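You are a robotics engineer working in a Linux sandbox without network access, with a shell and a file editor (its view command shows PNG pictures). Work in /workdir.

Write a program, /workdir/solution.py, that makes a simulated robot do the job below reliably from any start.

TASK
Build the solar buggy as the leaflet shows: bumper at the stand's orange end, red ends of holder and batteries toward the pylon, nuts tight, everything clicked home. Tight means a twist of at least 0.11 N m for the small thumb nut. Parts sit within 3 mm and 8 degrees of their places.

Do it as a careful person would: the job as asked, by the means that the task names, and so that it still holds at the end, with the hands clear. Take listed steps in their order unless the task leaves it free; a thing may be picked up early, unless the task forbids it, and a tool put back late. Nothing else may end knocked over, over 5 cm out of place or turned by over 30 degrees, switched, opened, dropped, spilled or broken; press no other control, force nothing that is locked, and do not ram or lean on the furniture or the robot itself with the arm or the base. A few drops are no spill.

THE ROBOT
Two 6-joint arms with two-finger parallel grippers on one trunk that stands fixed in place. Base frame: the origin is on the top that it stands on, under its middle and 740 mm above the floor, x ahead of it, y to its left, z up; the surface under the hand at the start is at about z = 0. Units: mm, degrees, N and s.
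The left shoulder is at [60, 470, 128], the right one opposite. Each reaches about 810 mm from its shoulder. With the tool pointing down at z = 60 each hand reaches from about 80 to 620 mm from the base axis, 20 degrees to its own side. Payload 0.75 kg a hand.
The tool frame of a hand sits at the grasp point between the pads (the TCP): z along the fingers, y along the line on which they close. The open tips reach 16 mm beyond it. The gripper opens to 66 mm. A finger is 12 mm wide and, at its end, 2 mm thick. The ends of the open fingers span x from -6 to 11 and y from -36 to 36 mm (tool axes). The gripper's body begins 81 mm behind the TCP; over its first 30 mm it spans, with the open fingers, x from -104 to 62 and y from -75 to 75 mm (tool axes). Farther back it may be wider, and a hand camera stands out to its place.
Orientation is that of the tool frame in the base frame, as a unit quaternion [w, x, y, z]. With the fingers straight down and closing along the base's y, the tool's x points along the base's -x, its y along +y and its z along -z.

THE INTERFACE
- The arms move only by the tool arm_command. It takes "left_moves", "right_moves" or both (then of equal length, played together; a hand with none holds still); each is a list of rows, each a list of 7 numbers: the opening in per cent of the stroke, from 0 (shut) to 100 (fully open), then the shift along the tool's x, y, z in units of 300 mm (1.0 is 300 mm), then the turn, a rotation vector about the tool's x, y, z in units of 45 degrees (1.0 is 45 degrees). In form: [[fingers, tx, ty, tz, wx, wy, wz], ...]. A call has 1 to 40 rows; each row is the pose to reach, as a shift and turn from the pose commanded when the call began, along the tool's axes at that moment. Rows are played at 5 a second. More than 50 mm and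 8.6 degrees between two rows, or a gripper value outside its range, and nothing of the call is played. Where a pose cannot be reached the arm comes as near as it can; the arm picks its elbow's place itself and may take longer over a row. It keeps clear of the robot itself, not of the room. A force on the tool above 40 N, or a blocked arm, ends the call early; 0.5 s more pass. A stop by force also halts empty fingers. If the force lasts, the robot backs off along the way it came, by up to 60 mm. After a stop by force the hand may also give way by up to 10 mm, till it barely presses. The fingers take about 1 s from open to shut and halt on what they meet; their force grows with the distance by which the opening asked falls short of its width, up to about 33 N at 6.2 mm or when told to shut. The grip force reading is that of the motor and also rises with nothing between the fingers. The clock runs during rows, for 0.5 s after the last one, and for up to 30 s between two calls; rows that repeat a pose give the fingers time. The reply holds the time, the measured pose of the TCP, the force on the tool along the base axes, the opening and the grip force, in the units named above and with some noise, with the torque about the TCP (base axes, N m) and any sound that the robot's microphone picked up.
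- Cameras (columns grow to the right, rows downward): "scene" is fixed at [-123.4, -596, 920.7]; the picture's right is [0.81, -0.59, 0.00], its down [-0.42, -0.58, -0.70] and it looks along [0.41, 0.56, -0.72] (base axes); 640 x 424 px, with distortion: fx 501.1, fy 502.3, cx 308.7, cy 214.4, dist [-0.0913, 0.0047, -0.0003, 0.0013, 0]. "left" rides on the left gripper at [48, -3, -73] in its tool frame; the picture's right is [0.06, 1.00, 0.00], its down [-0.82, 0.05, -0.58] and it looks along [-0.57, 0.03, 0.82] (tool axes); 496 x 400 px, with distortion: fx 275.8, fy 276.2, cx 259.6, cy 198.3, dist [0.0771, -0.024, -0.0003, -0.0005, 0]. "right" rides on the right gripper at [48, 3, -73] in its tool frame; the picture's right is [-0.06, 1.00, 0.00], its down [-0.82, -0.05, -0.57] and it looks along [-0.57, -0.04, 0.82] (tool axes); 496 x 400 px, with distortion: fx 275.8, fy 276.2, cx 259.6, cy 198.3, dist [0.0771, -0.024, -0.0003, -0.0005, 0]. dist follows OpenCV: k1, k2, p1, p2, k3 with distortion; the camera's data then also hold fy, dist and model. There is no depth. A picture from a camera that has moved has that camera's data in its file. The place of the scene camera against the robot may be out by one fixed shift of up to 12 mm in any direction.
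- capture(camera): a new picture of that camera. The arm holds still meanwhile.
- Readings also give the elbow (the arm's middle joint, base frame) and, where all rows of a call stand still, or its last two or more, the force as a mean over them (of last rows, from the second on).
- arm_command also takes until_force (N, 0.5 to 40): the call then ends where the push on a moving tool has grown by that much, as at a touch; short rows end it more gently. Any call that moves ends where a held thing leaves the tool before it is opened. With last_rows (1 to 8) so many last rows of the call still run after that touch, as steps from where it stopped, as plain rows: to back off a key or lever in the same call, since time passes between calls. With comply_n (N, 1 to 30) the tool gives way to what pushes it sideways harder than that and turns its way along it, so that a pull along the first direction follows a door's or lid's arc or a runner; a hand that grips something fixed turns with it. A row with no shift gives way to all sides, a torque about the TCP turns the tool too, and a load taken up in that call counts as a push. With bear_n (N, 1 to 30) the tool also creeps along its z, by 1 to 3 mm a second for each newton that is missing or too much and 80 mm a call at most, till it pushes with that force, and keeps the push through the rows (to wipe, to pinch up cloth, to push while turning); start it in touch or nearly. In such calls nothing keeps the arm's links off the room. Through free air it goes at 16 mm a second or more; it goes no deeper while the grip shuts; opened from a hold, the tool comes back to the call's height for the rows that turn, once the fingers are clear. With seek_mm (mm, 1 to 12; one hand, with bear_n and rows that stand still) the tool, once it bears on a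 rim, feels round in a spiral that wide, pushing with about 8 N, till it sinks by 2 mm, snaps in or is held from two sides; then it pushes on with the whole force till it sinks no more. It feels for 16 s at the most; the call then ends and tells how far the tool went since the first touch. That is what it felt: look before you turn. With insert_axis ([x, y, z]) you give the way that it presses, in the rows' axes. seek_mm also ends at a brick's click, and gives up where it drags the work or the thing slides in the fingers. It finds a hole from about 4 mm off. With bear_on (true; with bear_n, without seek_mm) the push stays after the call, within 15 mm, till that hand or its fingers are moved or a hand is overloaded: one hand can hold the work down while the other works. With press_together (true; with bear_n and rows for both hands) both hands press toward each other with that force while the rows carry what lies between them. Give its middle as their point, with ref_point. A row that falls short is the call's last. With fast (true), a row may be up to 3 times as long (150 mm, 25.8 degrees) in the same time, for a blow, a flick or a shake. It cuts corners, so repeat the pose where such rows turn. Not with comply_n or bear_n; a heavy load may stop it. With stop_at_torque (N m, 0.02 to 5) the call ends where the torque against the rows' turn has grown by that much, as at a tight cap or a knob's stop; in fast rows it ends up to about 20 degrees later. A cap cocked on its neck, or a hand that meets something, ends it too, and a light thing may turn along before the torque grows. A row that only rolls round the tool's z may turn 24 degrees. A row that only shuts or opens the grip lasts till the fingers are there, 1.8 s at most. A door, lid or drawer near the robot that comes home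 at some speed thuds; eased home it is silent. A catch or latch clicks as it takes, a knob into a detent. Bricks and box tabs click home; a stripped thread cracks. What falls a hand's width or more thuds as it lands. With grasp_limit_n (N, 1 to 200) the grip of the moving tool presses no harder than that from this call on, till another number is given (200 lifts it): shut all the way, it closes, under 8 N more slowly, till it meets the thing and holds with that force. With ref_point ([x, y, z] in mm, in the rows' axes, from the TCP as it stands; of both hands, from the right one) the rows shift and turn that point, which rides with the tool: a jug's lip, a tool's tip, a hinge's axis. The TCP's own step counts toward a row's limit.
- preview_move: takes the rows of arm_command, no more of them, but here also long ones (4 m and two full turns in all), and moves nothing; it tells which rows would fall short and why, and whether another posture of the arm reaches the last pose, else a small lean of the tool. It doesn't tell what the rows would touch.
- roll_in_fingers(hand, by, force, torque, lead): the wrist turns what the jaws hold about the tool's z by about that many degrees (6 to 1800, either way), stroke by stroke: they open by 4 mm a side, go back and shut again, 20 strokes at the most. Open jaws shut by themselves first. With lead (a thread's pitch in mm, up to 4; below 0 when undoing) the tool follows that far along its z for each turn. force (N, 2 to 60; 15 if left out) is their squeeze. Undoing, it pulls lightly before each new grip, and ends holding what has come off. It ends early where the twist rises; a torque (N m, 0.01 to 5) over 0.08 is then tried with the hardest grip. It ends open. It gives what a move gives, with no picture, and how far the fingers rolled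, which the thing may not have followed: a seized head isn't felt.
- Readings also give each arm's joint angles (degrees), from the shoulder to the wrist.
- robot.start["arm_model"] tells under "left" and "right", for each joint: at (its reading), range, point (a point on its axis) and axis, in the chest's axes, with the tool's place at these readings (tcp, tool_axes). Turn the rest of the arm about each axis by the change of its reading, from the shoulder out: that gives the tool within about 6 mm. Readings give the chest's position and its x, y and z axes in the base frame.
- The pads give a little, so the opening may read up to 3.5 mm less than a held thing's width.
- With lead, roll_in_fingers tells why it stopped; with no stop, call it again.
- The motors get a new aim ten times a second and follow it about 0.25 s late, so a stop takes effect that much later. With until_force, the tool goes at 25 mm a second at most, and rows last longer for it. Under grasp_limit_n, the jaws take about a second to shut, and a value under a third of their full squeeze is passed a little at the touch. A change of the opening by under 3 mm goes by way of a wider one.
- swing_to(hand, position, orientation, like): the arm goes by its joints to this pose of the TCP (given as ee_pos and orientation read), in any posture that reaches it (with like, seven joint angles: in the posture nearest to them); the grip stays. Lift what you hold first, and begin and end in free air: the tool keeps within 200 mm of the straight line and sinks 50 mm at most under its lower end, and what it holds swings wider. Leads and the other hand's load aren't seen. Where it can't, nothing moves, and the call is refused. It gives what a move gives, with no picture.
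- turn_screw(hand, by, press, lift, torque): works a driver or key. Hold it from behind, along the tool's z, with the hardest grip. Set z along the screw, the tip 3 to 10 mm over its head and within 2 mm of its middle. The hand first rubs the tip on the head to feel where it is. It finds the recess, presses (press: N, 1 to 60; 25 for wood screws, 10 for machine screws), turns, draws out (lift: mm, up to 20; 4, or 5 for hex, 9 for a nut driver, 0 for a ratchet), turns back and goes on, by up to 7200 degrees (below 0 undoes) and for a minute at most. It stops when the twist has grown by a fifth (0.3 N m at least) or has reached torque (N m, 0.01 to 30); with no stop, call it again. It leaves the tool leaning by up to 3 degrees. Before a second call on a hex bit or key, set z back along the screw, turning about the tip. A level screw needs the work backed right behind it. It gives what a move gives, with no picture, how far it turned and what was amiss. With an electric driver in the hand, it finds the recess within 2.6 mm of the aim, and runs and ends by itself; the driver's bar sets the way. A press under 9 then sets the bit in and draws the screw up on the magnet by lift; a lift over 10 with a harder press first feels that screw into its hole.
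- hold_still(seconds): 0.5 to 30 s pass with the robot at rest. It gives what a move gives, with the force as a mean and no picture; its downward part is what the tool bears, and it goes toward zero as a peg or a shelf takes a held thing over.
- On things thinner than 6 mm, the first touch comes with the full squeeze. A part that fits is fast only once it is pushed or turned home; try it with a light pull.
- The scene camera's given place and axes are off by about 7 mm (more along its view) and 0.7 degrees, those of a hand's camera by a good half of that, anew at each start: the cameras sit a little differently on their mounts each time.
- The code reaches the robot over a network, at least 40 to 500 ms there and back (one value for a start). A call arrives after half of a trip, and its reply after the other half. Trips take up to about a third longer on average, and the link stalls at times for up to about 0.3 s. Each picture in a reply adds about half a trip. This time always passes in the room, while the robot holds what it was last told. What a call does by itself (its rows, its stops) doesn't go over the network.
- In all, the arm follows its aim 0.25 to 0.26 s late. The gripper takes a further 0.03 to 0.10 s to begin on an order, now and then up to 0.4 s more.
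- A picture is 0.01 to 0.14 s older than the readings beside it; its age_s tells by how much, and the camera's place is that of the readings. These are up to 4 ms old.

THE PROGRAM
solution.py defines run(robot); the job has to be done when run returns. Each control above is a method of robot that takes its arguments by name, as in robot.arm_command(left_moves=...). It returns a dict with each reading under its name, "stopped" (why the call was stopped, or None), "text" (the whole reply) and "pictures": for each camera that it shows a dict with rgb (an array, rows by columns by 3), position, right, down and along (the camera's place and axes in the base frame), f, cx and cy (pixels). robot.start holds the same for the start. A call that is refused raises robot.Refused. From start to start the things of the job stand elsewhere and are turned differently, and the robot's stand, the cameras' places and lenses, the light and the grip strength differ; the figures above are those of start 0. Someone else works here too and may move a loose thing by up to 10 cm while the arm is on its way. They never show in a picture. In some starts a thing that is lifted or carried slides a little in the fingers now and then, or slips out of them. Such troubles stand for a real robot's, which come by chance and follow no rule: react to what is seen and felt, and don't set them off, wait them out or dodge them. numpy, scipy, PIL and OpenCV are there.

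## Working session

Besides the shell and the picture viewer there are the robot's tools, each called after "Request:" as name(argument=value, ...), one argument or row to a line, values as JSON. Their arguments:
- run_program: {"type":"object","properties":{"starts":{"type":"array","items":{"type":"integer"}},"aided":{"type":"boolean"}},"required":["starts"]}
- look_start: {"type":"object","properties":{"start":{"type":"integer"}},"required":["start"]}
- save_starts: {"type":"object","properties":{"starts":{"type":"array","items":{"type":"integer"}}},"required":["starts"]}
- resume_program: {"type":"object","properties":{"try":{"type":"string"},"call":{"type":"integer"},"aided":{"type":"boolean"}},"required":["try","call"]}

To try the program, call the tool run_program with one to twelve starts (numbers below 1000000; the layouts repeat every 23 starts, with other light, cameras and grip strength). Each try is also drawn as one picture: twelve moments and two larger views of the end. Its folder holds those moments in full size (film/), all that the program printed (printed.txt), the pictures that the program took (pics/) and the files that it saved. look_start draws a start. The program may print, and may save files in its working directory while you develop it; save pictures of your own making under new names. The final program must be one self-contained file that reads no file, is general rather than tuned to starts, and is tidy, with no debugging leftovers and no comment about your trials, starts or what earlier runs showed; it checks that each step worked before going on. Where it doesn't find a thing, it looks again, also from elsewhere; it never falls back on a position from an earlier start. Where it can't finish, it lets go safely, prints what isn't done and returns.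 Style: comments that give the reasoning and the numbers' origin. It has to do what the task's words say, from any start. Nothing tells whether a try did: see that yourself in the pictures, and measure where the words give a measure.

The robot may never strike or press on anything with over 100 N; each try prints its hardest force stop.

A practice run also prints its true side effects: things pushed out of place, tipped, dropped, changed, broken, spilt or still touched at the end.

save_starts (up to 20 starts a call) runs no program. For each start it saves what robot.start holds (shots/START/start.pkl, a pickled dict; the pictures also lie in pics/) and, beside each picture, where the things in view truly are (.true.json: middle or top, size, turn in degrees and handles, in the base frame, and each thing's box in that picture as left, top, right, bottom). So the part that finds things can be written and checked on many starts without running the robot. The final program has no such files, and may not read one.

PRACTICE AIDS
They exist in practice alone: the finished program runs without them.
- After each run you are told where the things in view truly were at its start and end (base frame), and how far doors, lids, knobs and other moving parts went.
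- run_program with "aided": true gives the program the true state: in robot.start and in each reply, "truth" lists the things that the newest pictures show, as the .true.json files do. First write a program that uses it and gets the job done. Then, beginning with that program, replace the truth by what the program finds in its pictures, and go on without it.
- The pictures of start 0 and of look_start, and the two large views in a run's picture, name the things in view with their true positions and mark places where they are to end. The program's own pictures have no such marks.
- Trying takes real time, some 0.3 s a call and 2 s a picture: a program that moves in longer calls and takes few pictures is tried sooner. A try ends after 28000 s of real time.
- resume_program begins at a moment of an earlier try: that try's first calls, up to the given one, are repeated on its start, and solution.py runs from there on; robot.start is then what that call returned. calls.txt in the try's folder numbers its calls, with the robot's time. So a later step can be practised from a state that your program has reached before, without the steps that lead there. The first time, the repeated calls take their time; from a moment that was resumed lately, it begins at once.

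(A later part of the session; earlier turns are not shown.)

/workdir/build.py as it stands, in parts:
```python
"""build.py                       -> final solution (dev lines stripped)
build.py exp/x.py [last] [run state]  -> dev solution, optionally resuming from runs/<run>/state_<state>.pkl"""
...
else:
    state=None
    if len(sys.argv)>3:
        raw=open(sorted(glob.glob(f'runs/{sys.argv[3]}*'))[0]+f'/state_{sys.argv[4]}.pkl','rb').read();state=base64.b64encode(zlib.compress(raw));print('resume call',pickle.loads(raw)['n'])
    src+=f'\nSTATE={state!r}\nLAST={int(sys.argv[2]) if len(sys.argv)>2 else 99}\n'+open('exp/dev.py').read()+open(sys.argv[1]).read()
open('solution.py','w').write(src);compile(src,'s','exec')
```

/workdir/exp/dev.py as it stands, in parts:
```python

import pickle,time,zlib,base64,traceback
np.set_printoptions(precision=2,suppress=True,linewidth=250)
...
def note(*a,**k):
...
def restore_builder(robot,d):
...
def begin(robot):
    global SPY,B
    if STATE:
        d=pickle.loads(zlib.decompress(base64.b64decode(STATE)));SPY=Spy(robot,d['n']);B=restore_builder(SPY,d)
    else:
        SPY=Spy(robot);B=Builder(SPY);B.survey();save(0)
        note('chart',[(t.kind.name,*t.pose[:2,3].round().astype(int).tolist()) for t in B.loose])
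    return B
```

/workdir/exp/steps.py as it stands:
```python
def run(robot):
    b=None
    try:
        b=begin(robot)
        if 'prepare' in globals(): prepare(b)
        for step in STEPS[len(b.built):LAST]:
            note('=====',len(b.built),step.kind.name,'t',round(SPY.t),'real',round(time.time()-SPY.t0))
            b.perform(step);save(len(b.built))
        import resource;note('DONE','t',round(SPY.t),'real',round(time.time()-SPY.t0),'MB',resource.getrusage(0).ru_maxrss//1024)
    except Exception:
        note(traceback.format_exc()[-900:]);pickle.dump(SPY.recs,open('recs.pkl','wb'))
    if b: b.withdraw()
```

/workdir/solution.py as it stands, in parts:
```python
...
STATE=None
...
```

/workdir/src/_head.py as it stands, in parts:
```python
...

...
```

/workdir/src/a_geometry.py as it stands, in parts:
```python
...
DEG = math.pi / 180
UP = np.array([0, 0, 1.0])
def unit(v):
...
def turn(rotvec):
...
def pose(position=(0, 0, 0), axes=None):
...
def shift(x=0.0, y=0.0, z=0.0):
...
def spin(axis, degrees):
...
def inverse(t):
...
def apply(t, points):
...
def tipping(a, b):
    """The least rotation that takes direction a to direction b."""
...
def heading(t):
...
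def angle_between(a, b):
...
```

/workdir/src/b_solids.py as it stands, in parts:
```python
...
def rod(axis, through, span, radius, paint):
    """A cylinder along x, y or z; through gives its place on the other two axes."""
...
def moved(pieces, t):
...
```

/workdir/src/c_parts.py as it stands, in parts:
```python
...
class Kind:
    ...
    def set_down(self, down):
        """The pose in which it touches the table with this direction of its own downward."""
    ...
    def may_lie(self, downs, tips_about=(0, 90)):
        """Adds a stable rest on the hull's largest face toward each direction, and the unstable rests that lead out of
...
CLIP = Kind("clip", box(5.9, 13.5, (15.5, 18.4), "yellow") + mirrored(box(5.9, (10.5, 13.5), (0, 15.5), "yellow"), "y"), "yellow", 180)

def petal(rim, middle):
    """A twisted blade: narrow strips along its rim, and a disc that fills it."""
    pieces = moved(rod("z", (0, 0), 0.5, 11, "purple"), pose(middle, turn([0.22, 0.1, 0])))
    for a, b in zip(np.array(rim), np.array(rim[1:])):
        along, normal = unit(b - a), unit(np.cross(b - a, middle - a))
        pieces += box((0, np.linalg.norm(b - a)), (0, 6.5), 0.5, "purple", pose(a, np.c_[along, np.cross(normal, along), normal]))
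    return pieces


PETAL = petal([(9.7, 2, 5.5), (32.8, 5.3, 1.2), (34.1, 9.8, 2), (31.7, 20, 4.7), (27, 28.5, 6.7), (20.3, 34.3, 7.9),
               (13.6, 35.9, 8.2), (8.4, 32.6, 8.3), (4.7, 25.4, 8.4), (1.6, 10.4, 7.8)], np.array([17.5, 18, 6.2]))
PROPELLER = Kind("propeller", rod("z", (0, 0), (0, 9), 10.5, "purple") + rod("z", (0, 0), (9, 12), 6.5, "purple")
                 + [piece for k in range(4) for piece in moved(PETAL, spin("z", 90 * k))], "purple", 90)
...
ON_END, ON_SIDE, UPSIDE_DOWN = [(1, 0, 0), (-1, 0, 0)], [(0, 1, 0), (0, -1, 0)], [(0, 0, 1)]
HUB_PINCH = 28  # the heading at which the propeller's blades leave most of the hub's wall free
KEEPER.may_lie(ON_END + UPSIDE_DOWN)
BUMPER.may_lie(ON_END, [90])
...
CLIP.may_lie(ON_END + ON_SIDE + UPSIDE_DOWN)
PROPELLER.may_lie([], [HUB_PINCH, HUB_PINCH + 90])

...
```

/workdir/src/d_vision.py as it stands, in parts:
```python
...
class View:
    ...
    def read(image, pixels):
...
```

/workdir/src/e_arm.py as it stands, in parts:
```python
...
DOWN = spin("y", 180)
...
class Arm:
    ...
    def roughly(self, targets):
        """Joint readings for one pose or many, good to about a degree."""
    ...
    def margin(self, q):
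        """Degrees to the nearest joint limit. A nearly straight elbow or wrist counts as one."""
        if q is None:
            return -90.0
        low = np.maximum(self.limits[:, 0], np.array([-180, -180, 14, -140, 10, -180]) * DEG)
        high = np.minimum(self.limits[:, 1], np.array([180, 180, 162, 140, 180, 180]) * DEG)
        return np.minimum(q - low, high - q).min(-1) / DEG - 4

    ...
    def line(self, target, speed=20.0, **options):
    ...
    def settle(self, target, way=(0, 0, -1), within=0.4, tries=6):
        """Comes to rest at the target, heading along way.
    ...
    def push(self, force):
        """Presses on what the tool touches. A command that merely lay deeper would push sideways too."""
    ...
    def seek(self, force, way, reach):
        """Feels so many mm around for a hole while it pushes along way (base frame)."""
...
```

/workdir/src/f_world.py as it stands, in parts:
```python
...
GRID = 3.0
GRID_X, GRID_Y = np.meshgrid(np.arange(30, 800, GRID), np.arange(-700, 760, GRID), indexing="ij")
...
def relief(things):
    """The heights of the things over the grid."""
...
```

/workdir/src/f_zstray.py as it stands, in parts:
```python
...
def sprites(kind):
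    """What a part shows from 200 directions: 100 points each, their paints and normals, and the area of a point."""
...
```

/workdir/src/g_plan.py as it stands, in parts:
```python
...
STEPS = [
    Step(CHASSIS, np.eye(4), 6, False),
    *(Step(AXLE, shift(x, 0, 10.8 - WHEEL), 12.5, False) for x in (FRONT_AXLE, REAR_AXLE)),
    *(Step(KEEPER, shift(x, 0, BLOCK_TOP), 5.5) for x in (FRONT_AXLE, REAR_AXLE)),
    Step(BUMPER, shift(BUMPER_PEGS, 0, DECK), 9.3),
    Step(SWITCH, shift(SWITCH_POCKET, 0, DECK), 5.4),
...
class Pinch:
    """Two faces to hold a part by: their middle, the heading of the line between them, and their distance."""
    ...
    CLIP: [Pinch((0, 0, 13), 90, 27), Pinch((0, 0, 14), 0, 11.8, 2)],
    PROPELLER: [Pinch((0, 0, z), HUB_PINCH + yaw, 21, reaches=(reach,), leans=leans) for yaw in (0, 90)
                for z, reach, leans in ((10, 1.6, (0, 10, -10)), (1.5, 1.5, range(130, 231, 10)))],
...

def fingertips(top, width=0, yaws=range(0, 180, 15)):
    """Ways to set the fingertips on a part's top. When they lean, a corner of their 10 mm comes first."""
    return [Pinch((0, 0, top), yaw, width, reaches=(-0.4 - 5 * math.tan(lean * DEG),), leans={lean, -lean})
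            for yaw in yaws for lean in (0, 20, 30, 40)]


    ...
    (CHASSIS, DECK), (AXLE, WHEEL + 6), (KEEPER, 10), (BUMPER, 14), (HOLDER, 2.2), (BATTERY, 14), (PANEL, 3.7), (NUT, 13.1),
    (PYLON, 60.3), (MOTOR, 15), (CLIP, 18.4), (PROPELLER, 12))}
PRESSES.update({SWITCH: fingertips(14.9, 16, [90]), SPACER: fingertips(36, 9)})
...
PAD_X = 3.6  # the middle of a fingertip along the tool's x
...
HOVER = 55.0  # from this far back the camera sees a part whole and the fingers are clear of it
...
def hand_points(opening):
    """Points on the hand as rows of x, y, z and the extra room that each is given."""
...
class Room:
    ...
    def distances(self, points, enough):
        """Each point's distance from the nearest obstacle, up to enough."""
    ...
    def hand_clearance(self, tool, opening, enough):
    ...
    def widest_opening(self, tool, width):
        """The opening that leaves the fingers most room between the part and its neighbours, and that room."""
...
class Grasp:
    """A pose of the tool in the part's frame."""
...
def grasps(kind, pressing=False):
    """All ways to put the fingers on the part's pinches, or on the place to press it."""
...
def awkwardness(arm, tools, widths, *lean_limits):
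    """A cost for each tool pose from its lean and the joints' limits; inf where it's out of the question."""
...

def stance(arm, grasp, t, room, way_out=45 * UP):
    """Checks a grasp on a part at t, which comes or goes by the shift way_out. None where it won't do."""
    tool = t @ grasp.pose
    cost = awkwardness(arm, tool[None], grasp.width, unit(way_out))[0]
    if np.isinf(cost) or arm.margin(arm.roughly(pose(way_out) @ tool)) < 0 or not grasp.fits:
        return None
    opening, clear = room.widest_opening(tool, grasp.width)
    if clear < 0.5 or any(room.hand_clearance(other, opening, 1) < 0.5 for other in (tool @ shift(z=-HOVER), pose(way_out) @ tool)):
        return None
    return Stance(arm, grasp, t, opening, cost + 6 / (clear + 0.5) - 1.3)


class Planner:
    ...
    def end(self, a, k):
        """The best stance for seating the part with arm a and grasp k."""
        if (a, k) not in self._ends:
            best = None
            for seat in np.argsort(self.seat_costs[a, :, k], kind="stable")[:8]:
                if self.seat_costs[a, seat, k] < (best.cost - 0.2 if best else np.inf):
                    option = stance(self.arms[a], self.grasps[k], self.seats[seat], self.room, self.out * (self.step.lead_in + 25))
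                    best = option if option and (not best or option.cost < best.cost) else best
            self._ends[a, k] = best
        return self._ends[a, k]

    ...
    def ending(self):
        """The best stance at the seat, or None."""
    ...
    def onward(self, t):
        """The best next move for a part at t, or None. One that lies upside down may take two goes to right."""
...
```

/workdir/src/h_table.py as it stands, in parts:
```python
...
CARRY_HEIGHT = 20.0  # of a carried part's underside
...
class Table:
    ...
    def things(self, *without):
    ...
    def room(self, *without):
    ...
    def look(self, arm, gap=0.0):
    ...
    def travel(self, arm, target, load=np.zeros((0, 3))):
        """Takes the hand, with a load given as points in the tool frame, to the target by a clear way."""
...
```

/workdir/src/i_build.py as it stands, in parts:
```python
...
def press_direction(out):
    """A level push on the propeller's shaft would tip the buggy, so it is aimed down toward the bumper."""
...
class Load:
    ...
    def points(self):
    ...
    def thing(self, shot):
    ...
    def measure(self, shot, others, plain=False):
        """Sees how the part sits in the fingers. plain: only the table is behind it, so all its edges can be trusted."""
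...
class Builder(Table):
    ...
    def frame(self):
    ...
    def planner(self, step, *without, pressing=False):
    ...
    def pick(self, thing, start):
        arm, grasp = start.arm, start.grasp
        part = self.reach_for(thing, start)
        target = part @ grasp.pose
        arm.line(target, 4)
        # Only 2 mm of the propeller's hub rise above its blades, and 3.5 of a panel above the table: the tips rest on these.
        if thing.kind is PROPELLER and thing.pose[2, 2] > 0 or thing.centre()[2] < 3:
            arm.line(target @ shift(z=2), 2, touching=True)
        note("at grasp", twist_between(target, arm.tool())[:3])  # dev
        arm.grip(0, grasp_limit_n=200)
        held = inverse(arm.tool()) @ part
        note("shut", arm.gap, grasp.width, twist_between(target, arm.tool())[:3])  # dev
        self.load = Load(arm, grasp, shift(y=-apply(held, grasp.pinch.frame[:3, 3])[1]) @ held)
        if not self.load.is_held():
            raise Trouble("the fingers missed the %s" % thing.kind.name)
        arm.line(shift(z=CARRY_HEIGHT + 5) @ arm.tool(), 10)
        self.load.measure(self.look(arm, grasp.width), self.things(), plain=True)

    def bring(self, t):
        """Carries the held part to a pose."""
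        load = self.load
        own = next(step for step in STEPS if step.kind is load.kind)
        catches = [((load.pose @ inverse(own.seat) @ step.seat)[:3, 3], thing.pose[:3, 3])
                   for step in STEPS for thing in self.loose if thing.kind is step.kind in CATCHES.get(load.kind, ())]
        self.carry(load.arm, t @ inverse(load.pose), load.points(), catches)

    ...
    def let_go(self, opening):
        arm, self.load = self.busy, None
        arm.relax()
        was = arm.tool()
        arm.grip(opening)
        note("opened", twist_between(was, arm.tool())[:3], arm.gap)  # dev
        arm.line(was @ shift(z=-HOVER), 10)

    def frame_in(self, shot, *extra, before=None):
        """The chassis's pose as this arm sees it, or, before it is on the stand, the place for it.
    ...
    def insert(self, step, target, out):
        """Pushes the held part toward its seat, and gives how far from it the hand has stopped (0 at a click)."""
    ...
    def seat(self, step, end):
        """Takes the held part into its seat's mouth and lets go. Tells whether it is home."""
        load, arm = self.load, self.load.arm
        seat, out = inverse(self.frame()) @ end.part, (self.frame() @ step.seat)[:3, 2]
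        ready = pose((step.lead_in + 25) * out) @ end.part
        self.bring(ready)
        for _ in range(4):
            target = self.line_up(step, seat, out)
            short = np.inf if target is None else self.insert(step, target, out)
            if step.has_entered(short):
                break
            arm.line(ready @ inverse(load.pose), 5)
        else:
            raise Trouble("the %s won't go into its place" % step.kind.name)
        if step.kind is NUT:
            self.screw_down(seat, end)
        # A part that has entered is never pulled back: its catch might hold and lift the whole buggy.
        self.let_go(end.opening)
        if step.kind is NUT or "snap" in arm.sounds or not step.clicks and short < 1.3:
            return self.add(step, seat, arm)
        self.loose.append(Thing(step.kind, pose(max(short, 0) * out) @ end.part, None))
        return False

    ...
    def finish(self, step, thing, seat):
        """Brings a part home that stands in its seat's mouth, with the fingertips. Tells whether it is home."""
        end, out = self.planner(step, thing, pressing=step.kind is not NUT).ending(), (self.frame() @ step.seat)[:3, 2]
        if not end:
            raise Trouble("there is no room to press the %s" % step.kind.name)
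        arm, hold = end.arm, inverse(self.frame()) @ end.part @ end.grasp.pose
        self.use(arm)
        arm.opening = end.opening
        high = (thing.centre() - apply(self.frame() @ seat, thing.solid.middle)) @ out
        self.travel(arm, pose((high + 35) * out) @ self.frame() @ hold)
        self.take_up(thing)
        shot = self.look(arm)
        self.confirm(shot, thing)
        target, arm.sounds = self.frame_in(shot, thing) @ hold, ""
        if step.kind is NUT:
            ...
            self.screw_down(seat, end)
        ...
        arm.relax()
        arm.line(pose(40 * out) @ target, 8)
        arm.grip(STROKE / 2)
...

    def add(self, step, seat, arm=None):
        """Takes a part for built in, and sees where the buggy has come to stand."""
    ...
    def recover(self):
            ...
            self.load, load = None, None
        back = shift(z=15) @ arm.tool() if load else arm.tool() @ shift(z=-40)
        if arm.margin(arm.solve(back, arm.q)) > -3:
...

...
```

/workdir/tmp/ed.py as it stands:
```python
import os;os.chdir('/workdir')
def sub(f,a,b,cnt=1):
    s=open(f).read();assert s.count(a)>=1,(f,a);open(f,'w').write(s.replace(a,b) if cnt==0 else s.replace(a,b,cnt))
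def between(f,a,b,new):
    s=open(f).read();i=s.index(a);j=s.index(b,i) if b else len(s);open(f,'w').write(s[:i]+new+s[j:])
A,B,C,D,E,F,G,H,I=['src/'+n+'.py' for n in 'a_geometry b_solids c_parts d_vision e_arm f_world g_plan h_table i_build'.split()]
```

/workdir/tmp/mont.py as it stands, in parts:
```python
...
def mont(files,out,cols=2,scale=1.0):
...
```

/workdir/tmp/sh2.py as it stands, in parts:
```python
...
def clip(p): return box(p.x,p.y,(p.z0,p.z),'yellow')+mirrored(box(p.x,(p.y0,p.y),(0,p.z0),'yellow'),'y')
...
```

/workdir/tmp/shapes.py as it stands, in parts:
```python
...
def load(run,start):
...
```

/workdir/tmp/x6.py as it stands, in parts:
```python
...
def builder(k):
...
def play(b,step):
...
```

```bash
cd /workdir/tmp; cat x6.py; cat x7.py
```

```text
from w1 import *
CH=pickle.load(open('chart.pkl','rb'))
def world(k):
    rb=Rb(k);arms=[Arm(rb,n) for n in ('left','right')];E,TW,TH,L,H=CH[k]
    for a,e in zip(arms,E):a.errors=e
    return arms,[Thing(KINDS[n],p,*([None] if n=='battery' and p[2,3]>1 else [])) for n,p in TH],[Thing(leaflet(w),p) for w,p in L],Room.layered(H)
def builder(k):
    b=Builder.__new__(Builder);b.arms,things,b.leaflets,b.layers=world(k);b.heights=CH[k][4];b.stand,b.loose=things[0],things[1:];b.buggy=b.busy=b.load=None;b.built=[]
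    return b
def play(b,step):
    txt=''
    for _ in range(5):
        try: th,m=b.plan(step)
        except (Lost,Trouble): return txt+'NO',False
        b.loose.remove(th);txt+=('' if th.kind is step.kind else f'[{th.kind.name[:3]}]')+f'{m.start.arm.name[0]}{m.cost:.0f}'
        if m.goal=='seat': b.add(step,inverse(b.frame())@m.end.part);return txt,True
        txt+='~' if m.goal=='drag' else '>' if m.goal.tilt<1 else f'/{m.goal.tilt:.0f}/'
        b.loose.append(Thing(th.kind,m.end.part,th.rest) if m.goal=='drag' else Thing(th.kind,m.end.part,m.goal) if m.goal.stable else Thing(th.kind,on_table(*m.end.part[:2,3],17),th.kind.rests[0]))
    return txt+'LOOP',False
def job(k):
    b=builder(k);txt='';t0=time.time()
    for step in STEPS:
        s,ok=play(b,step);txt+=f' {step.kind.name[:3]}:{s}'
        if not ok: b.loose.remove(max([t for t in b.loose if t.kind is step.kind],key=lambda t:t.pose[0,3]));b.add(step,step.seat)
    print(k,round(time.time()-t0),txt,flush=True)
if __name__=='__main__':
    multiprocessing.Pool(2).map(job,list(map(int,sys.argv[1:])) or range(20),1)
from core import *
# every kind in every stable rest, at a free spot: how many moves to the seat?
d='/workdir/runs/'+sys.argv[1];rng=np.random.default_rng(int(sys.argv[2]) if len(sys.argv)>2 else 0)
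for i,step in enumerate(STEPS):
    if i and STEPS[i-1].kind is step.kind or len(step.kind.rests)==1: continue
    if len(sys.argv)>3 and step.kind.name not in sys.argv[3:]: continue
    b=restore_builder(None,pickle.load(open(d+f'/state_{i}.pkl','rb')))
    thing=next(t for t in b.loose if t.kind is step.kind);P=b.planner(step,thing);spots,c=P.free_spots();out=[]
    for rest in step.kind.rests:
        if not rest.stable: continue
        for rep in range(2):
            spot=spots[c<np.percentile(c,40)+1e-6];spot=spot[rng.integers(len(spot))];t=on_table(*spot[:2],rng.uniform(0,360))@rest.pose;seq=[]
            for n in range(5):
                m=P.onward(t)
                if not m: seq.append('X');break
                if m.goal=='seat': seq.append(f'seat{m.cost:.0f}');break
                seq.append(f'{m.goal.tilt:.0f}');t=m.end.part if m.goal.stable else on_table(*m.end.part[:2,3],0)
            out.append(f"{(-rest.pose[2,:3]).round().astype(int)}:{'>'.join(seq)}")
    print(step.kind.name,' '.join(out),flush=True)
```

```bash
cd /workdir/tmp; export OMP_NUM_THREADS=1 OPENBLAS_NUM_THREADS=1; cat > p1.py <<'E'
from core import *
print([(round(angle_between(r.pose[:3,2],UP)),round(r.tilt),round(heading(tipping(UP,UP)@inverse(r.pose)))) for r in PROPELLER.rests])
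ud=PROPELLER.set_down(UP)
for z in (1.5,2.5):
  for reach in (1.5,2.5,3.5):
    for yaw in range(0,90,15):
        out=''
        for lean in list(range(110,171,10))+list(range(190,251,10)):
            pin=Pinch((0,0,z),yaw,21);g=Grasp(PROPELLER,pin,pin.frame@spin('y',lean)@DOWN@shift(-PAD_X,0,reach-16),0)
            ok=[]
            for flip in (0,180):
                g=Grasp(PROPELLER,pin,pin.frame@spin('y',lean)@DOWN@spin('z',flip)@shift(-PAD_X,0,reach-16),0)
                h=hand_points(25);tb=(apply(ud@g.pose,h[:,:3])[:,2]-h[:,3]).min()>0.9
                ok.append(g.fits and tb)
            out+=f' {lean}' if any(ok) else ''
        if out: print(z,reach,yaw,out)
E
python3 p1.py; python3 - <<'E'
import pickle,numpy as np
for s in (35,42):
    R=pickle.load(open(f'/workdir/runs/030_start{s}/recs.pkl','rb'))
    for r in R:
        if r['what']=='search' and r['name']=='propeller' and r['found'] is not None and r['found'][2,2]<0: print(s,r['n'],np.round(r['found'][:3,2],2),np.round(r['found'][:3,3],1))
E
```

```text
[(0, 0, 0), (10, 0, 0), (20, 0, 1), (30, 0, 3), (40, 0, 6), (50, 0, 9), (60, 0, 13), (70, 0, 18), (80, 0, 23), (80, 0, 23), (70, 0, 18), (60, 0, 13), (50, 0, 9), (40, 0, 6), (30, 0, 3), (20, 0, 1), (10, 0, 0), (10, 0, 0), (20, 0, -2), (30, 0, -4), (40, 0, -7), (50, 0, -12), (60, 0, -19), (70, 0, -29), (80, 0, -44), (80, 0, -44), (70, 0, -29), (60, 0, -19), (50, 0, -12), (40, 0, -7), (30, 0, -4), (20, 0, -2), (10, 0, 0)]
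1.5 1.5 0  170 190
1.5 1.5 15  160 170 190 200
1.5 1.5 45  160 170 190 200
1.5 1.5 60  170 190
1.5 1.5 75  130 140 150 160 170 190 200 210 220 230
1.5 2.5 0  150 210
1.5 2.5 60  150 210
1.5 2.5 75  150 160 170 190 200 210
2.5 1.5 0  150 210
2.5 1.5 30  150 210
2.5 1.5 75  150 160 170 190 200 210
35 1333 [ 0.    0.01 -1.  ] [228.  165.1  13.3]
35 1350 [ 0.  0. -1.] [227.9 165.2  13.4]
35 1367 [ 0.  0. -1.] [227.7 165.4  13.3]
35 1384 [-0.  0. -1.] [228.  165.3  13.3]
35 1401 [-0.  0. -1.] [227.9 165.2  13.5]
35 1418 [ 0.  0. -1.] [227.9 165.2  13.4]
35 1435 [ 0.  0. -1.] [227.8 165.2  13.3]
42 257 [ 0.16  0.03 -0.99] [174.9 110.3  14.7]
42 1158 [ 0.    0.01 -1.  ] [175.7 138.8  13. ]
42 1176 [-0.    0.01 -1.  ] [175.6 139.   13. ]
42 1194 [ 0.    0.01 -1.  ] [175.5 139.   13. ]
42 1212 [ 0.    0.01 -1.  ] [175.7 139.   13. ]
42 1230 [ 0.    0.01 -1.  ] [175.6 138.9  13.1]
42 1248 [ 0.    0.01 -1.  ] [175.5 139.   13. ]
42 1266 [ 0.    0.01 -1.  ] [175.6 138.8  13. ]
42 1284 [-0.    0.01 -1.  ] [175.6 139.   13. ]
42 1302 [-0.    0.01 -1.  ] [175.6 139.1  12.9]
42 1320 [ 0.    0.01 -1.  ] [175.6 138.9  13.1]
42 1338 [-0.    0.01 -1.  ] [175.6 139.   12.8]
```

```bash
cd /workdir; cat > tmp/ed1.py <<'E'
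from ed import *
sub(C,'''rod("z", (0, 0), (9, 12), 6.5, "purple")''','''rod("z", (0, 0), (9, 13), 6.5, "purple")''')
sub(C,'''HUB_PINCH = 28  # the heading at which the propeller's blades leave most of the hub's wall free
''','''HUB_ABOVE, HUB_BELOW = 26, 75  # the headings at which the propeller's blades leave most of the hub's wall free
''')
sub(C,'PROPELLER.may_lie([], [HUB_PINCH, HUB_PINCH + 90])','PROPELLER.may_lie(UPSIDE_DOWN, [HUB_BELOW, HUB_BELOW + 90])')
between(G,'    PROPELLER: [Pinch((0, 0, z), HUB_PINCH','}\n\n\ndef fingertips','''    # Only 1.5 mm of the hub rise above the blades, and a leaning fingertip would lose half of that.
    PROPELLER: [Pinch((0, 0, 10), HUB_ABOVE + yaw, 21, reaches=(1.6,), leans=(0,)) for yaw in (0, 90)]
    + [Pinch((0, 0, 1.5), HUB_BELOW + yaw, 21, reaches=(1.5,), leans=range(130, 231, 10)) for yaw in (0, 90)]
    + [Pinch((0, 0, 0), 90, 1, 3, spin("z", yaw) @ BLADE @ spin("x", 90), reaches=(7,)) for yaw in range(0, 360, 90)],
''')
sub(C,'''def petal(rim, middle):
    """A twisted blade: narrow strips along its rim, and a disc that fills it."""
    pieces = moved(rod("z", (0, 0), 0.5, 11, "purple"), pose(middle, turn([0.22, 0.1, 0])))
''','''BLADE = pose((17.5, 18, 6.2), turn([0.22, 0.1, 0]))  # a blade's middle and slope


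def petal(rim):
    """A twisted blade: narrow strips along its rim, and a disc that fills it."""
    pieces, middle = moved(rod("z", (0, 0), 0.5, 11, "purple"), BLADE), BLADE[:3, 3]
''')
sub(C,'(1.6, 10.4, 7.8)], np.array([17.5, 18, 6.2]))','(1.6, 10.4, 7.8)])')
sub(G,'(CLIP, 18.4), (PROPELLER, 12))','(CLIP, 18.4), (PROPELLER, 13))')
E
cd tmp; python3 ed1.py; export OMP_NUM_THREADS=1 OPENBLAS_NUM_THREADS=1
cat > p2.py <<'E'
from core import *
print([(round(angle_between(r.pose[:3,2],UP)),round(r.tilt),r.stable) for r in PROPELLER.rests][:20])
for s in (35,42,10):
    d=f'/workdir/runs/030_start{s}';b=restore_builder(None,pickle.load(open(d+'/state_18.pkl','rb')))
    t=[r['found'] for r in pickle.load(open(d+'/recs.pkl','rb')) if r['what']=='search' and r['name']=='propeller'][-1]
    b.loose=[];P=b.planner(STEPS[-1]);m=P.onward(t)
    print(s,m and (m.cost,m.start.arm.name,m.start.grasp.width,m.start.opening,angle_between(m.end.part[:3,2],UP),m.end.part[:3,3],[np.degrees(np.arccos(-(x.part@x.grasp.pose)[2,2])) for x in m[1:3]]))
from x6 import builder,play
for k in range(20):
    b=builder(k)
    for st in STEPS[:-1]: b.add(st,st.seat)
    b.loose=[t for t in b.loose if t.kind is PROPELLER]
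    P=b.planner(STEPS[-1],b.loose[0]);e=P.ending()
    print(k,play(b,STEPS[-1])[0],e and (round(e.cost,1),round(e.arm.margin(e.arm.roughly(e.part@e.grasp.pose)))),end=' | ')
E
python3 p2.py
```

```text
[(0, 0, True), (170, 170, True), (10, 0, False), (20, 0, False), (30, 0, False), (40, 0, False), (50, 0, False), (60, 0, False), (70, 0, False), (80, 0, False), (80, 0, False), (70, 0, False), (60, 0, False), (50, 0, False), (40, 0, False), (30, 0, False), (20, 0, False), (10, 0, False), (10, 0, False), (20, 0, False)]
35 (np.float64(31.95369745379206), 'left', 21, 33, 80.0, array([174.53,  44.53,  36.57]), [np.float64(49.75439188389379), np.float64(50.00000000000001)])
42 (np.float64(32.38673005576041), 'right', 21, 33, 80.00000000000004, array([ 391.66, -246.18,   36.57]), [np.float64(50.35022551175436), np.float64(50.0)])
10 (np.float64(22.257752012569206), 'left', 1, 13, 80.00000000000003, array([103.82, 158.34,  36.57]), [np.float64(41.78586492218299), np.float64(18.68884181533028)])
0 r2~r2~r2~r2~r2~LOOP None | 1 r2~r2~r2~r2~r2~LOOP None | 2 r2~r2~r2~r2~r2~LOOP None | 3 r11>l2 (np.float64(0.7), 15) | 4 r2~r2~r2~r2~r2~LOOP None | 5 r2~r2~r2~r2~r2~LOOP None | 6 r3~r3~r2~r2~r2~LOOP None | 7 r2~r2~r2~r2~r2~LOOP None | 8 r15>l5 (np.float64(2.1), 2) | 9 r3~r2~r2~r2~r2~LOOP None | 10 r4~r3~r2~r2~r2~LOOP None | 11 r2~r2~r2~r2~r2~LOOP None | 12 r2~r2~r2~r2~r2~LOOP None | 13 r4~r3~r2~r2~r2~LOOP None | 14 r2~r2~r2~r2~r2~LOOP None | 15 r12>l2 (np.float64(0.9), 10) | 16 r2~r2~r2~r2~r2~LOOP None | 17 r12>l2 (np.float64(0.8), 13) | 18 r2~r2~r2~r2~r2~LOOP None | 19 r2~r2~r2~r2~r2~LOOP None | 
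```

```bash
cd /workdir/tmp; export OMP_NUM_THREADS=1 OPENBLAS_NUM_THREADS=1
cat > p3.py <<'E'
from x6 import *
for k in range(20):
    b=builder(k)
    for st in STEPS[:-1]: b.add(st,st.seat)
    b.loose=[];arm=b.arms[0];room=b.room();seat=b.frame()@STEPS[-1].seat;out=seat[:3,2];txt=''
    if k==0: print(arm.limits/DEG)
    for lean in (0,3,5,7,10):
        best=(-99,)
        for roll in range(0,360,15):
          for sg in (1,-1):
            tool=seat@spin('z',roll)@shift(z=10)@spin('y',sg*lean)@DOWN@shift(-PAD_X,0,-14.4)
            ms=[arm.margin(arm.roughly(t)) for t in (tool,pose(out*31)@tool,tool@shift(z=-HOVER))]
            if room.hand_clearance(tool,25,4)>0.5 and min(ms)>best[0]: best=(min(ms),np.round(ms),arm.roughly(tool)/DEG)
        txt+=f' {lean}:{best[1] if len(best)>1 else None}'
        if lean==0: q=best[2].round() if len(best)>1 else None
    print(k,seat[:2,3].round(),round(heading(b.frame())),q,txt)
E
python3 p3.py
```

```text
[[-175.  175.]
 [-104.   70.]
 [   2.  178.]
 [-175.  175.]
 [-105.  126.]
 [-175.  175.]]
0 [334.  74.] -90 [ 32.  29. 125. 118.  77. -83.]  0:[18. 22. 26.] 3:[22. 26. 29.] 5:[25. 29. 31.] 7:[28. 32. 33.] 10:[32. 35. 35.]
1 [337.  77.] -90 [ 30.  28. 126. 122.  78. -82.]  0:[14. 19. 22.] 3:[18. 23. 26.] 5:[21. 25. 29.] 7:[24. 28. 32.] 10:[28. 32. 35.]
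2 [288.  76.] -90 [ 37.  25. 134. 125.  78. -93.]  0:[11. 16. 17.] 3:[16. 20. 20.] 5:[19. 23. 22.] 7:[21. 25. 23.] 10:[26. 27. 26.]
3 [338.  22.] -90 [ 40.  32. 118. 121.  72. -82.]  0:[15. 18. 21.] 3:[20. 23. 26.] 5:[23. 26. 29.] 7:[26. 28. 32.] 10:[30. 33. 36.]
4 [344.  27.] -90 [ 37.  32. 118. 125.  74. -79.]  0:[11. 15. 18.] 3:[16. 19. 22.] 5:[19. 22. 25.] 7:[22. 25. 28.] 10:[26. 29. 32.]
5 [337. 124.] -90 [ 24.  27. 130. 110.  81. -72.]  0:[26. 25. 24.] 3:[30. 28. 27.] 5:[32. 29. 29.] 7:[33. 31. 31.] 10:[35. 33. 34.]
6 [284. -21.] -90 [ 50.  31. 120. 137.  67. -87.]  0:[-1.  2.  4.] 3:[4. 7. 9.] 5:[ 7. 10. 13.] 7:[10. 13. 16.] 10:[15. 18. 21.]
7 [334. 129.] -90 [ 22.  26. 131. 115.  81. -87.]  0:[21. 24. 23.] 3:[25. 27. 26.] 5:[28. 28. 28.] 7:[30. 30. 30.] 10:[33. 32. 33.]
8 [292. -26.] -90 [ 49.  32. 118. 134.  69. -78.]  0:[2. 5. 7.] 3:[ 7.  9. 12.] 5:[10. 12. 15.] 7:[13. 16. 19.] 10:[18. 20. 24.]
9 [338.  76.] -90 [ 30.  29. 125. 120.  79. -83.]  0:[16. 20. 24.] 3:[20. 24. 28.] 5:[23. 27. 31.] 7:[26. 29. 33.] 10:[30. 33. 36.]
10 [286. 130.] -89 [ 28.  24. 141. 117.  82. -63.]  0:[17. 15. 13.] 3:[19. 17. 16.] 5:[21. 18. 18.] 7:[22. 20. 20.] 10:[25. 22. 23.]
11 [339.  75.] -90 [ 32.  29. 125. 117.  78. -84.]  0:[19. 23. 27.] 3:[23. 27. 30.] 5:[26. 30. 31.] 7:[29. 32. 33.] 10:[33. 36. 36.]
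12 [336.  77.] -90 [ 31.  29. 126. 119.  77. -80.]  0:[17. 21. 25.] 3:[21. 25. 29.] 5:[24. 28. 31.] 7:[27. 31. 32.] 10:[31. 35. 35.]
13 [286.  24.] -90 [ 43.  28. 128. 132.  74. -88.]  0:[ 4.  7. 10.] 3:[ 8. 12. 15.] 5:[11. 15. 18.] 7:[14. 18. 21.] 10:[19. 22. 26.]
14 [286. 125.] -91 [ 27.  24. 139. 116.  84. -64.]  0:[19. 16. 14.] 3:[21. 18. 17.] 5:[22. 20. 19.] 7:[24. 21. 21.] 10:[26. 24. 24.]
15 [335.  29.] -89 [ 39.  31. 120. 126.  70. -77.]  0:[10. 14. 17.] 3:[15. 18. 21.] 5:[18. 21. 24.] 7:[21. 24. 27.] 10:[25. 28. 32.]
16 [293.  25.] -90 [ 44.  28. 127. 128.  74. -83.]  0:[ 8. 11. 15.] 3:[13. 16. 20.] 5:[16. 19. 23.] 7:[19. 22. 26.] 10:[23. 26. 30.]
17 [333.  24.] -90 [ 39.  32. 119. 123.  72. -81.]  0:[13. 16. 19.] 3:[17. 20. 23.] 5:[20. 23. 26.] 7:[23. 26. 29.] 10:[28. 30. 34.]
18 [342.  21.] -91 [ 37.  33. 117. 122.  75. -77.]  0:[14. 18. 20.] 3:[19. 22. 25.] 5:[22. 25. 28.] 7:[25. 28. 31.] 10:[29. 32. 35.]
19 [346. 127.] -90 [ 23.  28. 129. 111.  83. -52.]  0:[25. 26. 25.] 3:[29. 29. 28.] 5:[31. 30. 30.] 7:[34. 32. 32.] 10:[36. 34. 33.]
```

```bash
cd /workdir/tmp; export OMP_NUM_THREADS=1 OPENBLAS_NUM_THREADS=1
python3 - <<'E'
from ed import *
sub(G,'kind="stable")[:8]:','kind="stable")[:24]:')
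sub(E,'14, -140, 10,','14, -152, 10,');sub(E,'162, 140, 180','162, 152, 180')
E
cd /workdir/tmp; python3 p2.py | tail -1 | sed 's/np.float64//g'
```

```text
0 r2~r2~r2~r2~r2~LOOP None | 1 r2~r2~r2~r2~r2~LOOP None | 2 r2~r2~r2~r2~r2~LOOP None | 3 r11>l1 ((0.4), 27) | 4 r2~r2~r2~r2~r2~LOOP None | 5 r2~r2~r2~r2~r2~LOOP None | 6 r13>l2 ((0.8), 11) | 7 r2~r2~r2~r2~r2~LOOP None | 8 r12>l2 ((0.7), 14) | 9 r3~r2~r2~r2~r2~LOOP None | 10 r4~r3~r2~r2~r2~LOOP None | 11 r2~r2~r2~r2~r2~LOOP None | 12 r2~r2~r2~r2~r2~LOOP None | 13 r4~r3~r2~r2~r2~LOOP None | 14 r2~r2~r2~r2~r2~LOOP None | 15 r11>l1 ((0.5), 22) | 16 r2~r2~r2~r2~r2~LOOP None | 17 r11>l1 ((0.5), 25) | 18 r2~r2~r2~r2~r2~LOOP None | 19 r2~r2~r2~r2~r2~LOOP None | 
```

```bash
cd /workdir/tmp; export OMP_NUM_THREADS=1 OPENBLAS_NUM_THREADS=1
cat > p4.py <<'E'
from x6 import *
b=builder(0)
for st in STEPS[:-1]: b.add(st,st.seat)
b.loose=[];P=b.planner(STEPS[-1]);arm=b.arms[0]
for k in range(2):
    g=P.grasps[k];print(g.fits,g.width,P.seat_costs[0,:,k].round(1))
    print([round(P.room.widest_opening(s@g.pose,21)[1],1) for s in P.seats])
    print([round(P.room.hand_clearance(s@g.pose@shift(z=-HOVER),33,9),1) for s in P.seats])
E
python3 p4.py | sed 's/np.float64//g'
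```

```text
True 21 [0.4 0.5 1.6 inf 1.1 0.5 0.4 0.4 0.4 0.4 0.4 0.4 0.4 0.4 0.4 0.4 0.4 0.4 0.4 0.4 0.4 0.4 0.4 0.4]
[(4.0), (4.0), (4.0), (4.0), (4.0), (4.0), (4.0), (4.0), (4.0), (4.0), (4.0), (4.0), -9.0, -9.0, -9.0, -9.0, -9.0, -9.0, -9.0, -9.0, -9.0, (4.0), (4.0), (4.0)]
[(-6.5), (-6.5), (-3.5), (-3.5), (-6.5), (-3.5), (-6.5), (-6.5), (-6.5), (-6.5), (-6.5), (-6.5), -9.0, -9.0, -9.0, -9.0, -9.0, -9.0, -9.0, -9.0, -9.0, (-3.5), (-3.5), (-6.5)]
True 21 [0.4 0.4 0.4 0.4 0.4 0.4 0.4 0.4 0.4 0.4 0.4 0.4 0.4 0.5 1.6 inf 1.1 0.5 0.4 0.4 0.4 0.4 0.4 0.4]
[-9.0, -9.0, -9.0, -9.0, -9.0, -9.0, -9.0, -9.0, -9.0, (4.0), (4.0), (4.0), (4.0), (4.0), (4.0), (4.0), (4.0), (4.0), (4.0), (4.0), (4.0), (4.0), (4.0), (4.0)]
[-9.0, -9.0, -9.0, -9.0, -9.0, -9.0, -9.0, -9.0, -9.0, (-3.5), (-3.5), (-6.5), (-6.5), (-6.5), (-3.5), (-3.5), (-6.5), (-3.5), (-6.5), (-6.5), (-6.5), (-6.5), (-6.5), (-6.5)]
```

```bash
cd /workdir/tmp; export OMP_NUM_THREADS=1 OPENBLAS_NUM_THREADS=1
cat > p5.py <<'E'
from x6 import *
ims=[]
for k in (0,1,5,10):
    b=builder(k);H=np.maximum(b.heights,0);im=cv2.applyColorMap(np.uint8(np.clip(H*2.5,0,255)),cv2.COLORMAP_JET);im[H==0]=255
    R=relief([b.stand]+b.leaflets);im[(R>0)&(H==0)]=(180,180,180)
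    seat=b.frame()@STEPS[-1].seat;tool=seat@shift(z=10)@DOWN@shift(-PAD_X,0,-14.4-HOVER)
    for p in apply(tool,hand_points(25)[:,:3]):
        i,j=int((p[0]-GRID_X[0,0])/GRID),int((p[1]-GRID_Y[0,0])/GRID);im[i,j]=0
    im=cv2.resize(np.ascontiguousarray(im[::-1,::-1][:, :im.shape[1]//2+20]),None,fx=2,fy=2,interpolation=0);ims.append(im);print(im.shape,H.max(),GRID)
mont(ims,'m.png',2)
E
python3 p5.py; sed -n '/^def clutter/,/^def /p' ../src/f_world.py
```

```text
(514, 526, 3) 90.0 3.0
(514, 526, 3) 90.0 3.0
(514, 526, 3) 90.0 3.0
(514, 526, 3) 90.0 3.0
def clutter(shots, known):
    """Heights of whatever else stands on the table: all that no picture shows to be bare table or air."""
    covers = [shot.covered(known, 3) for shot in shots]
    bare = [cv2.erode(shot.view.matches("table").astype(np.uint8), np.ones((3, 3))) for shot in shots]
    solid = [~(shot.view.matches("table") | cover) for shot, cover in zip(shots, covers)]
    heights, cells = np.zeros(GRID_X.size), np.arange(GRID_X.size)
    for z in range(2, 90, 6):
        points = np.c_[GRID_X.ravel()[cells], GRID_Y.ravel()[cells], 0 * cells + z]
        cells = cells[(votes(shots, bare, points) == 0) & (votes(shots, solid, points) >= 2)]
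        heights[cells] = z + 4
    heights = heights.reshape(GRID_X.shape).astype(np.float32)
    # Shadows at the foot of known things aren't clutter.
    cells = np.c_[GRID_X[heights > 0], GRID_Y[heights > 0], 0 * GRID_X[heights > 0] + 3]
    nearest = np.min([thing.solid.distance(apply(inverse(thing.pose), cells)) for thing in known], 0)
    heights[heights > 0] *= nearest > 6
    return cv2.morphologyEx(heights, cv2.MORPH_OPEN, np.ones((2, 2)))
```

View /workdir/tmp/m.png

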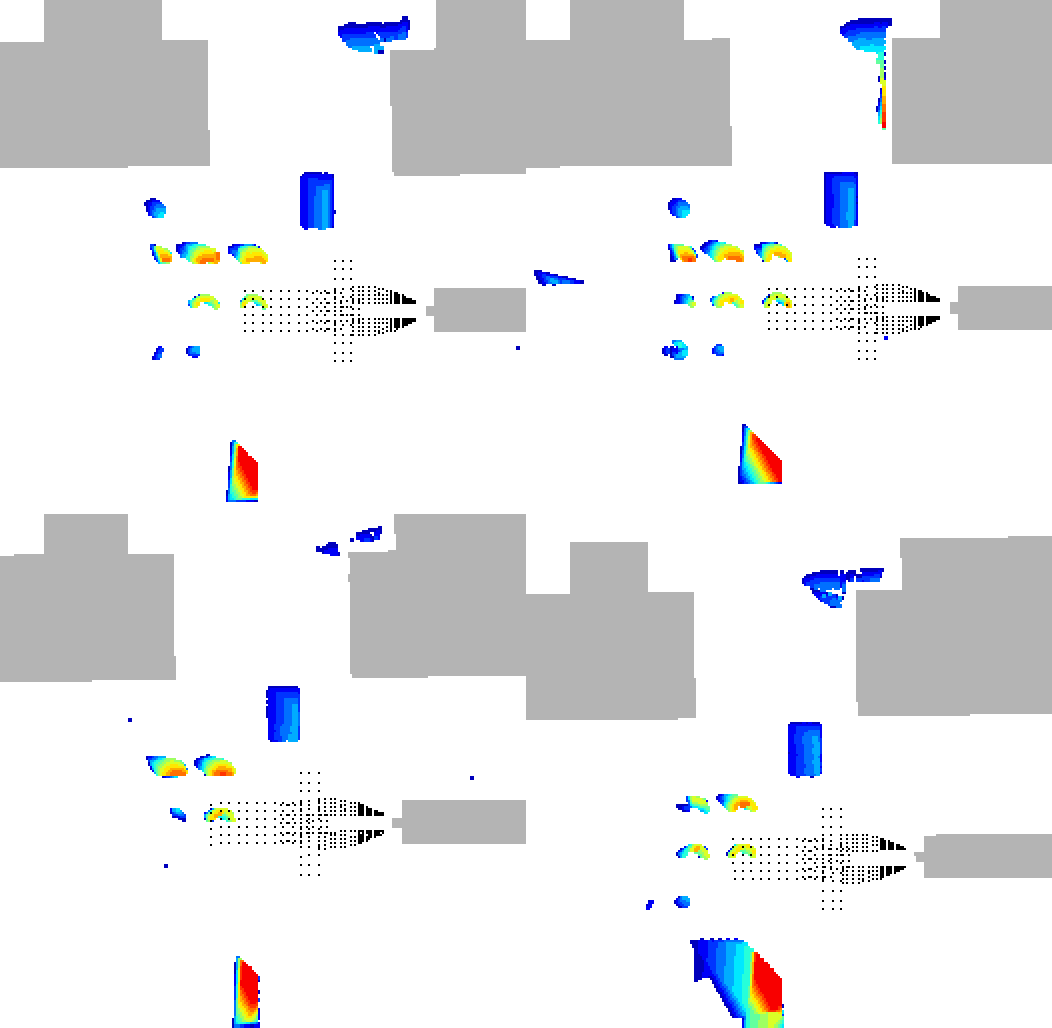

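```bash
cd /workdir/tmp; export OMP_NUM_THREADS=1 OPENBLAS_NUM_THREADS=1
python3 - <<'E'
from ed import *
sub(G,'''def stance(arm, grasp, t, room, way_out=45 * UP):
    """Checks a grasp on a part at t, which comes or goes by the shift way_out. None where it won't do."""
    tool = t @ grasp.pose
    cost = awkwardness(arm, tool[None], grasp.width, unit(way_out))[0]
    if np.isinf(cost) or arm.margin(arm.roughly(pose(way_out) @ tool)) < 0 or not grasp.fits:
        return None
    opening, clear = room.widest_opening(tool, grasp.width)
    if clear < 0.5 or any(room.hand_clearance(other, opening, 1) < 0.5 for other in (tool @ shift(z=-HOVER), pose(way_out) @ tool)):
        return None
''','''def drawn_out(t, direction, mm):
    """A pose moved by so many mm. A level way climbs, or the wrist would skim over what stands behind the hand."""
    return pose(mm * unit(direction + UP * (direction[2] < 0.3))) @ t


def backed_off(tool, mm=HOVER):
    return drawn_out(tool, -tool[:3, 2], mm)


def stance(arm, grasp, t, room, out=UP, way=45):
    """Checks a grasp on a part at t, which comes or goes by so many mm along out. None where it won't do."""
    tool = t @ grasp.pose
    cost, lifted = awkwardness(arm, tool[None], grasp.width, out)[0], drawn_out(tool, out, way)
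    if np.isinf(cost) or arm.margin(arm.roughly(lifted)) < 0 or not grasp.fits:
        return None
    opening, clear = room.widest_opening(tool, grasp.width)
    if clear < 0.5 or any(room.hand_clearance(other, opening, 1) < 0.5 for other in (backed_off(tool), lifted)):
        return None
''')
sub(G,'self.room, self.out * (self.step.lead_in + 25))','self.room, self.out, self.step.lead_in + 25)')
sub(I,'arm.line(was @ shift(z=-HOVER), 10)','arm.line(backed_off(was), 10)')
sub(I,'ready = pose((step.lead_in + 25) * out) @ end.part','ready = drawn_out(end.part, out, step.lead_in + 25)')
sub(I,'self.travel(arm, pose((high + 35) * out) @ self.frame() @ hold)','self.travel(arm, drawn_out(self.frame() @ hold, out, high + 35))')
sub(I,'arm.line(pose(40 * out) @ target, 8)','arm.line(drawn_out(target, out, 40), 8)')
sub(I,'if load else arm.tool() @ shift(z=-40)','if load else backed_off(arm.tool(), 40)')
E
cd /workdir/tmp; python3 p2.py | tail -1 | sed 's/np.float64//g'; python3 - <<'E'
from x6 import *
a=builder(0).arms[0];print(apply(inverse(a.home),a.points[3:]))
E
```

```text
0 r11>l1 ((0.4), 30) | 1 r11>l1 ((0.4), 26) | 2 r12>l2 ((0.6), 23) | 3 r11>l1 ((0.4), 27) | 4 r11>l1 ((0.5), 23) | 5 r11>l1 ((0.5), 28) | 6 r13>l2 ((0.8), 11) | 7 r11>l1 ((0.5), 27) | 8 r12>l2 ((0.7), 14) | 9 r11>l1 ((0.4), 28) | 10 r13>l2 ((0.7), 17) | 11 r11>l1 ((0.4), 31) | 12 r11>l1 ((0.4), 29) | 13 r13>l2 ((0.6), 15) | 14 r12>l2 ((0.7), 19) | 15 r11>l1 ((0.5), 22) | 16 r12>l1 ((0.5), 20) | 17 r11>l1 ((0.5), 25) | 18 r11>l1 ((0.4), 26) | 19 r11>l1 ((0.4), 29) | [[  63.28   77.38 -196.27]
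 [  -0.     -0.   -199.72]
 [   0.01   -0.    -95.01]]
```

```bash
cd /workdir; python3 - <<'E'
import sys;sys.path.insert(0,'tmp')
from ed import *
between('build.py','    if len(sys.argv)>3:','    src+=f','''    if len(sys.argv)>3:
        state={}
        for run in sys.argv[3].split(','):
            d=sorted(glob.glob(f'runs/{run}'))[0];raw=open(d+f'/state_{sys.argv[4]}.pkl','rb').read()
            state[int(d.split('start')[-1])]=base64.b64encode(zlib.compress(raw));print(d,'resume call',pickle.loads(raw)['n'])
''')
sub('exp/dev.py',"base64.b64decode(STATE)","base64.b64decode(STATE[int(os.getcwd().split('start')[-1].split('_')[0])] if len(STATE)>1 else list(STATE.values())[0])")
sub('exp/dev.py','import pickle,time','import os,pickle,time')
sub(I,'''        arm.line(shift(z=CARRY_HEIGHT + 5) @ arm.tool(), 10)
''','''        arm.line(pose((CARRY_HEIGHT + 5) * (UP if thing.rest else self.way_free())) @ arm.tool(), 10)
''')
sub(I,'''    def bring(self, t):''','''    def way_free(self):
        """The direction in which a held part comes free of what it fell on. Straight up, it might hook under something."""
        arm, room = self.load.arm, self.room()
        skin = apply(self.load.pose, sprites(self.load.kind)[1].reshape(-1, 3)[::23])
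        points = apply(arm.tool(), np.vstack([skin, hand_points(round(arm.gap))[:, :3]]))
        ways = [UP] + [unit(UP + 1.5 * spin("z", yaw)[:3, 0]) for yaw in range(0, 360, 45)]
        return max(ways, key=lambda way: 2 * way[2] + np.mean([room.distances(points + mm * way, 3.0).min() for mm in range(6, 31, 4)]))

    def bring(self, t):''')
E
cat > exp/probe.py <<'E'
def probe(self,step,target,out):
    arm=self.load.arm;load=self.load;arm.sounds=''
    side=np.cross(UP,out);note('axes',side,'tool x',arm.tool()[:3,0].round(2))
    pts=[(0,0),(1.3,0),(-1.3,0),(0,1.3),(0,-1.3),(1.3,1.3),(-1.3,-1.3),(1.3,-1.3),(-1.3,1.3),(2.5,0),(-2.5,0),(0,2.5),(0,-2.5)]
    for a,b in pts:
        t=pose(a*side+b*UP)@target
        arm.settle(pose(9.5*out)@t,-out);d0=arm.tool()[:3,3]-target[:3,3]
        arm.line(pose(2*out)@t,2,touching=True);d=arm.tool()[:3,3]-target[:3,3]
        note('PROBE',np.array([d0@side,d0@UP]),'->',np.array([d@side,d@UP]),'short',d@out,'F',arm.force@out,arm.sounds)
        if 'snap' in arm.sounds: return 0.
        arm.line(pose(10*out)@t,2)
    shot=self.look(arm,21);load.measure(shot,self.things());self.frame_in(shot,load.thing(shot))
    here=arm.q
    for off in (45*side,-45*side,45*UP):
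        arm.line(pose(off+12*out+10*UP)@arm.tool(here),10);shot=self.look(arm,21);note('aside',shot=shot,held=load.pose);self.frame_in(shot,load.thing(shot))
    arm.line(pose(12*out+10*UP)@arm.tool(here),10)
    for a,b in ((2.2,0),(0,-2.2),(-1.6,1.6)):
        t=pose(a*side+b*UP)@target
        arm.settle(pose(9.5*out)@t,-out);arm.line(pose(2*out)@t,2,touching=True);d=arm.tool()[:3,3]-target[:3,3]
        if d@out>3.5: break
    note('before seek',np.array([d@side,d@UP]),d@out)
    arm.settle(pose(8*out)@t,-out);arm.seek(4,-out,3);d=arm.tool()[:3,3]-target[:3,3]
    note('SOUGHT',np.array([d@side,d@UP]),d@out,arm.force@out,arm.sounds)
    if d@out<3 and 'snap' not in arm.sounds:
        for f in (6,8,10,12,14):
            arm.push(-f*press_direction(out));d=arm.tool()[:3,3]-target[:3,3];note('push',f,np.array([d@side,d@UP]),d@out,arm.sounds)
            if 'snap' in arm.sounds: break
    return 0.
Builder.insert=probe
E
cat exp/steps.py >> exp/probe.py; python3 build.py exp/probe.py 99 030_start28,030_start14,030_start10,029_start1 18
```

```text
runs/030_start28 resume call 1058
runs/030_start14 resume call 785
runs/030_start10 resume call 817
runs/029_start1 resume call 831
```

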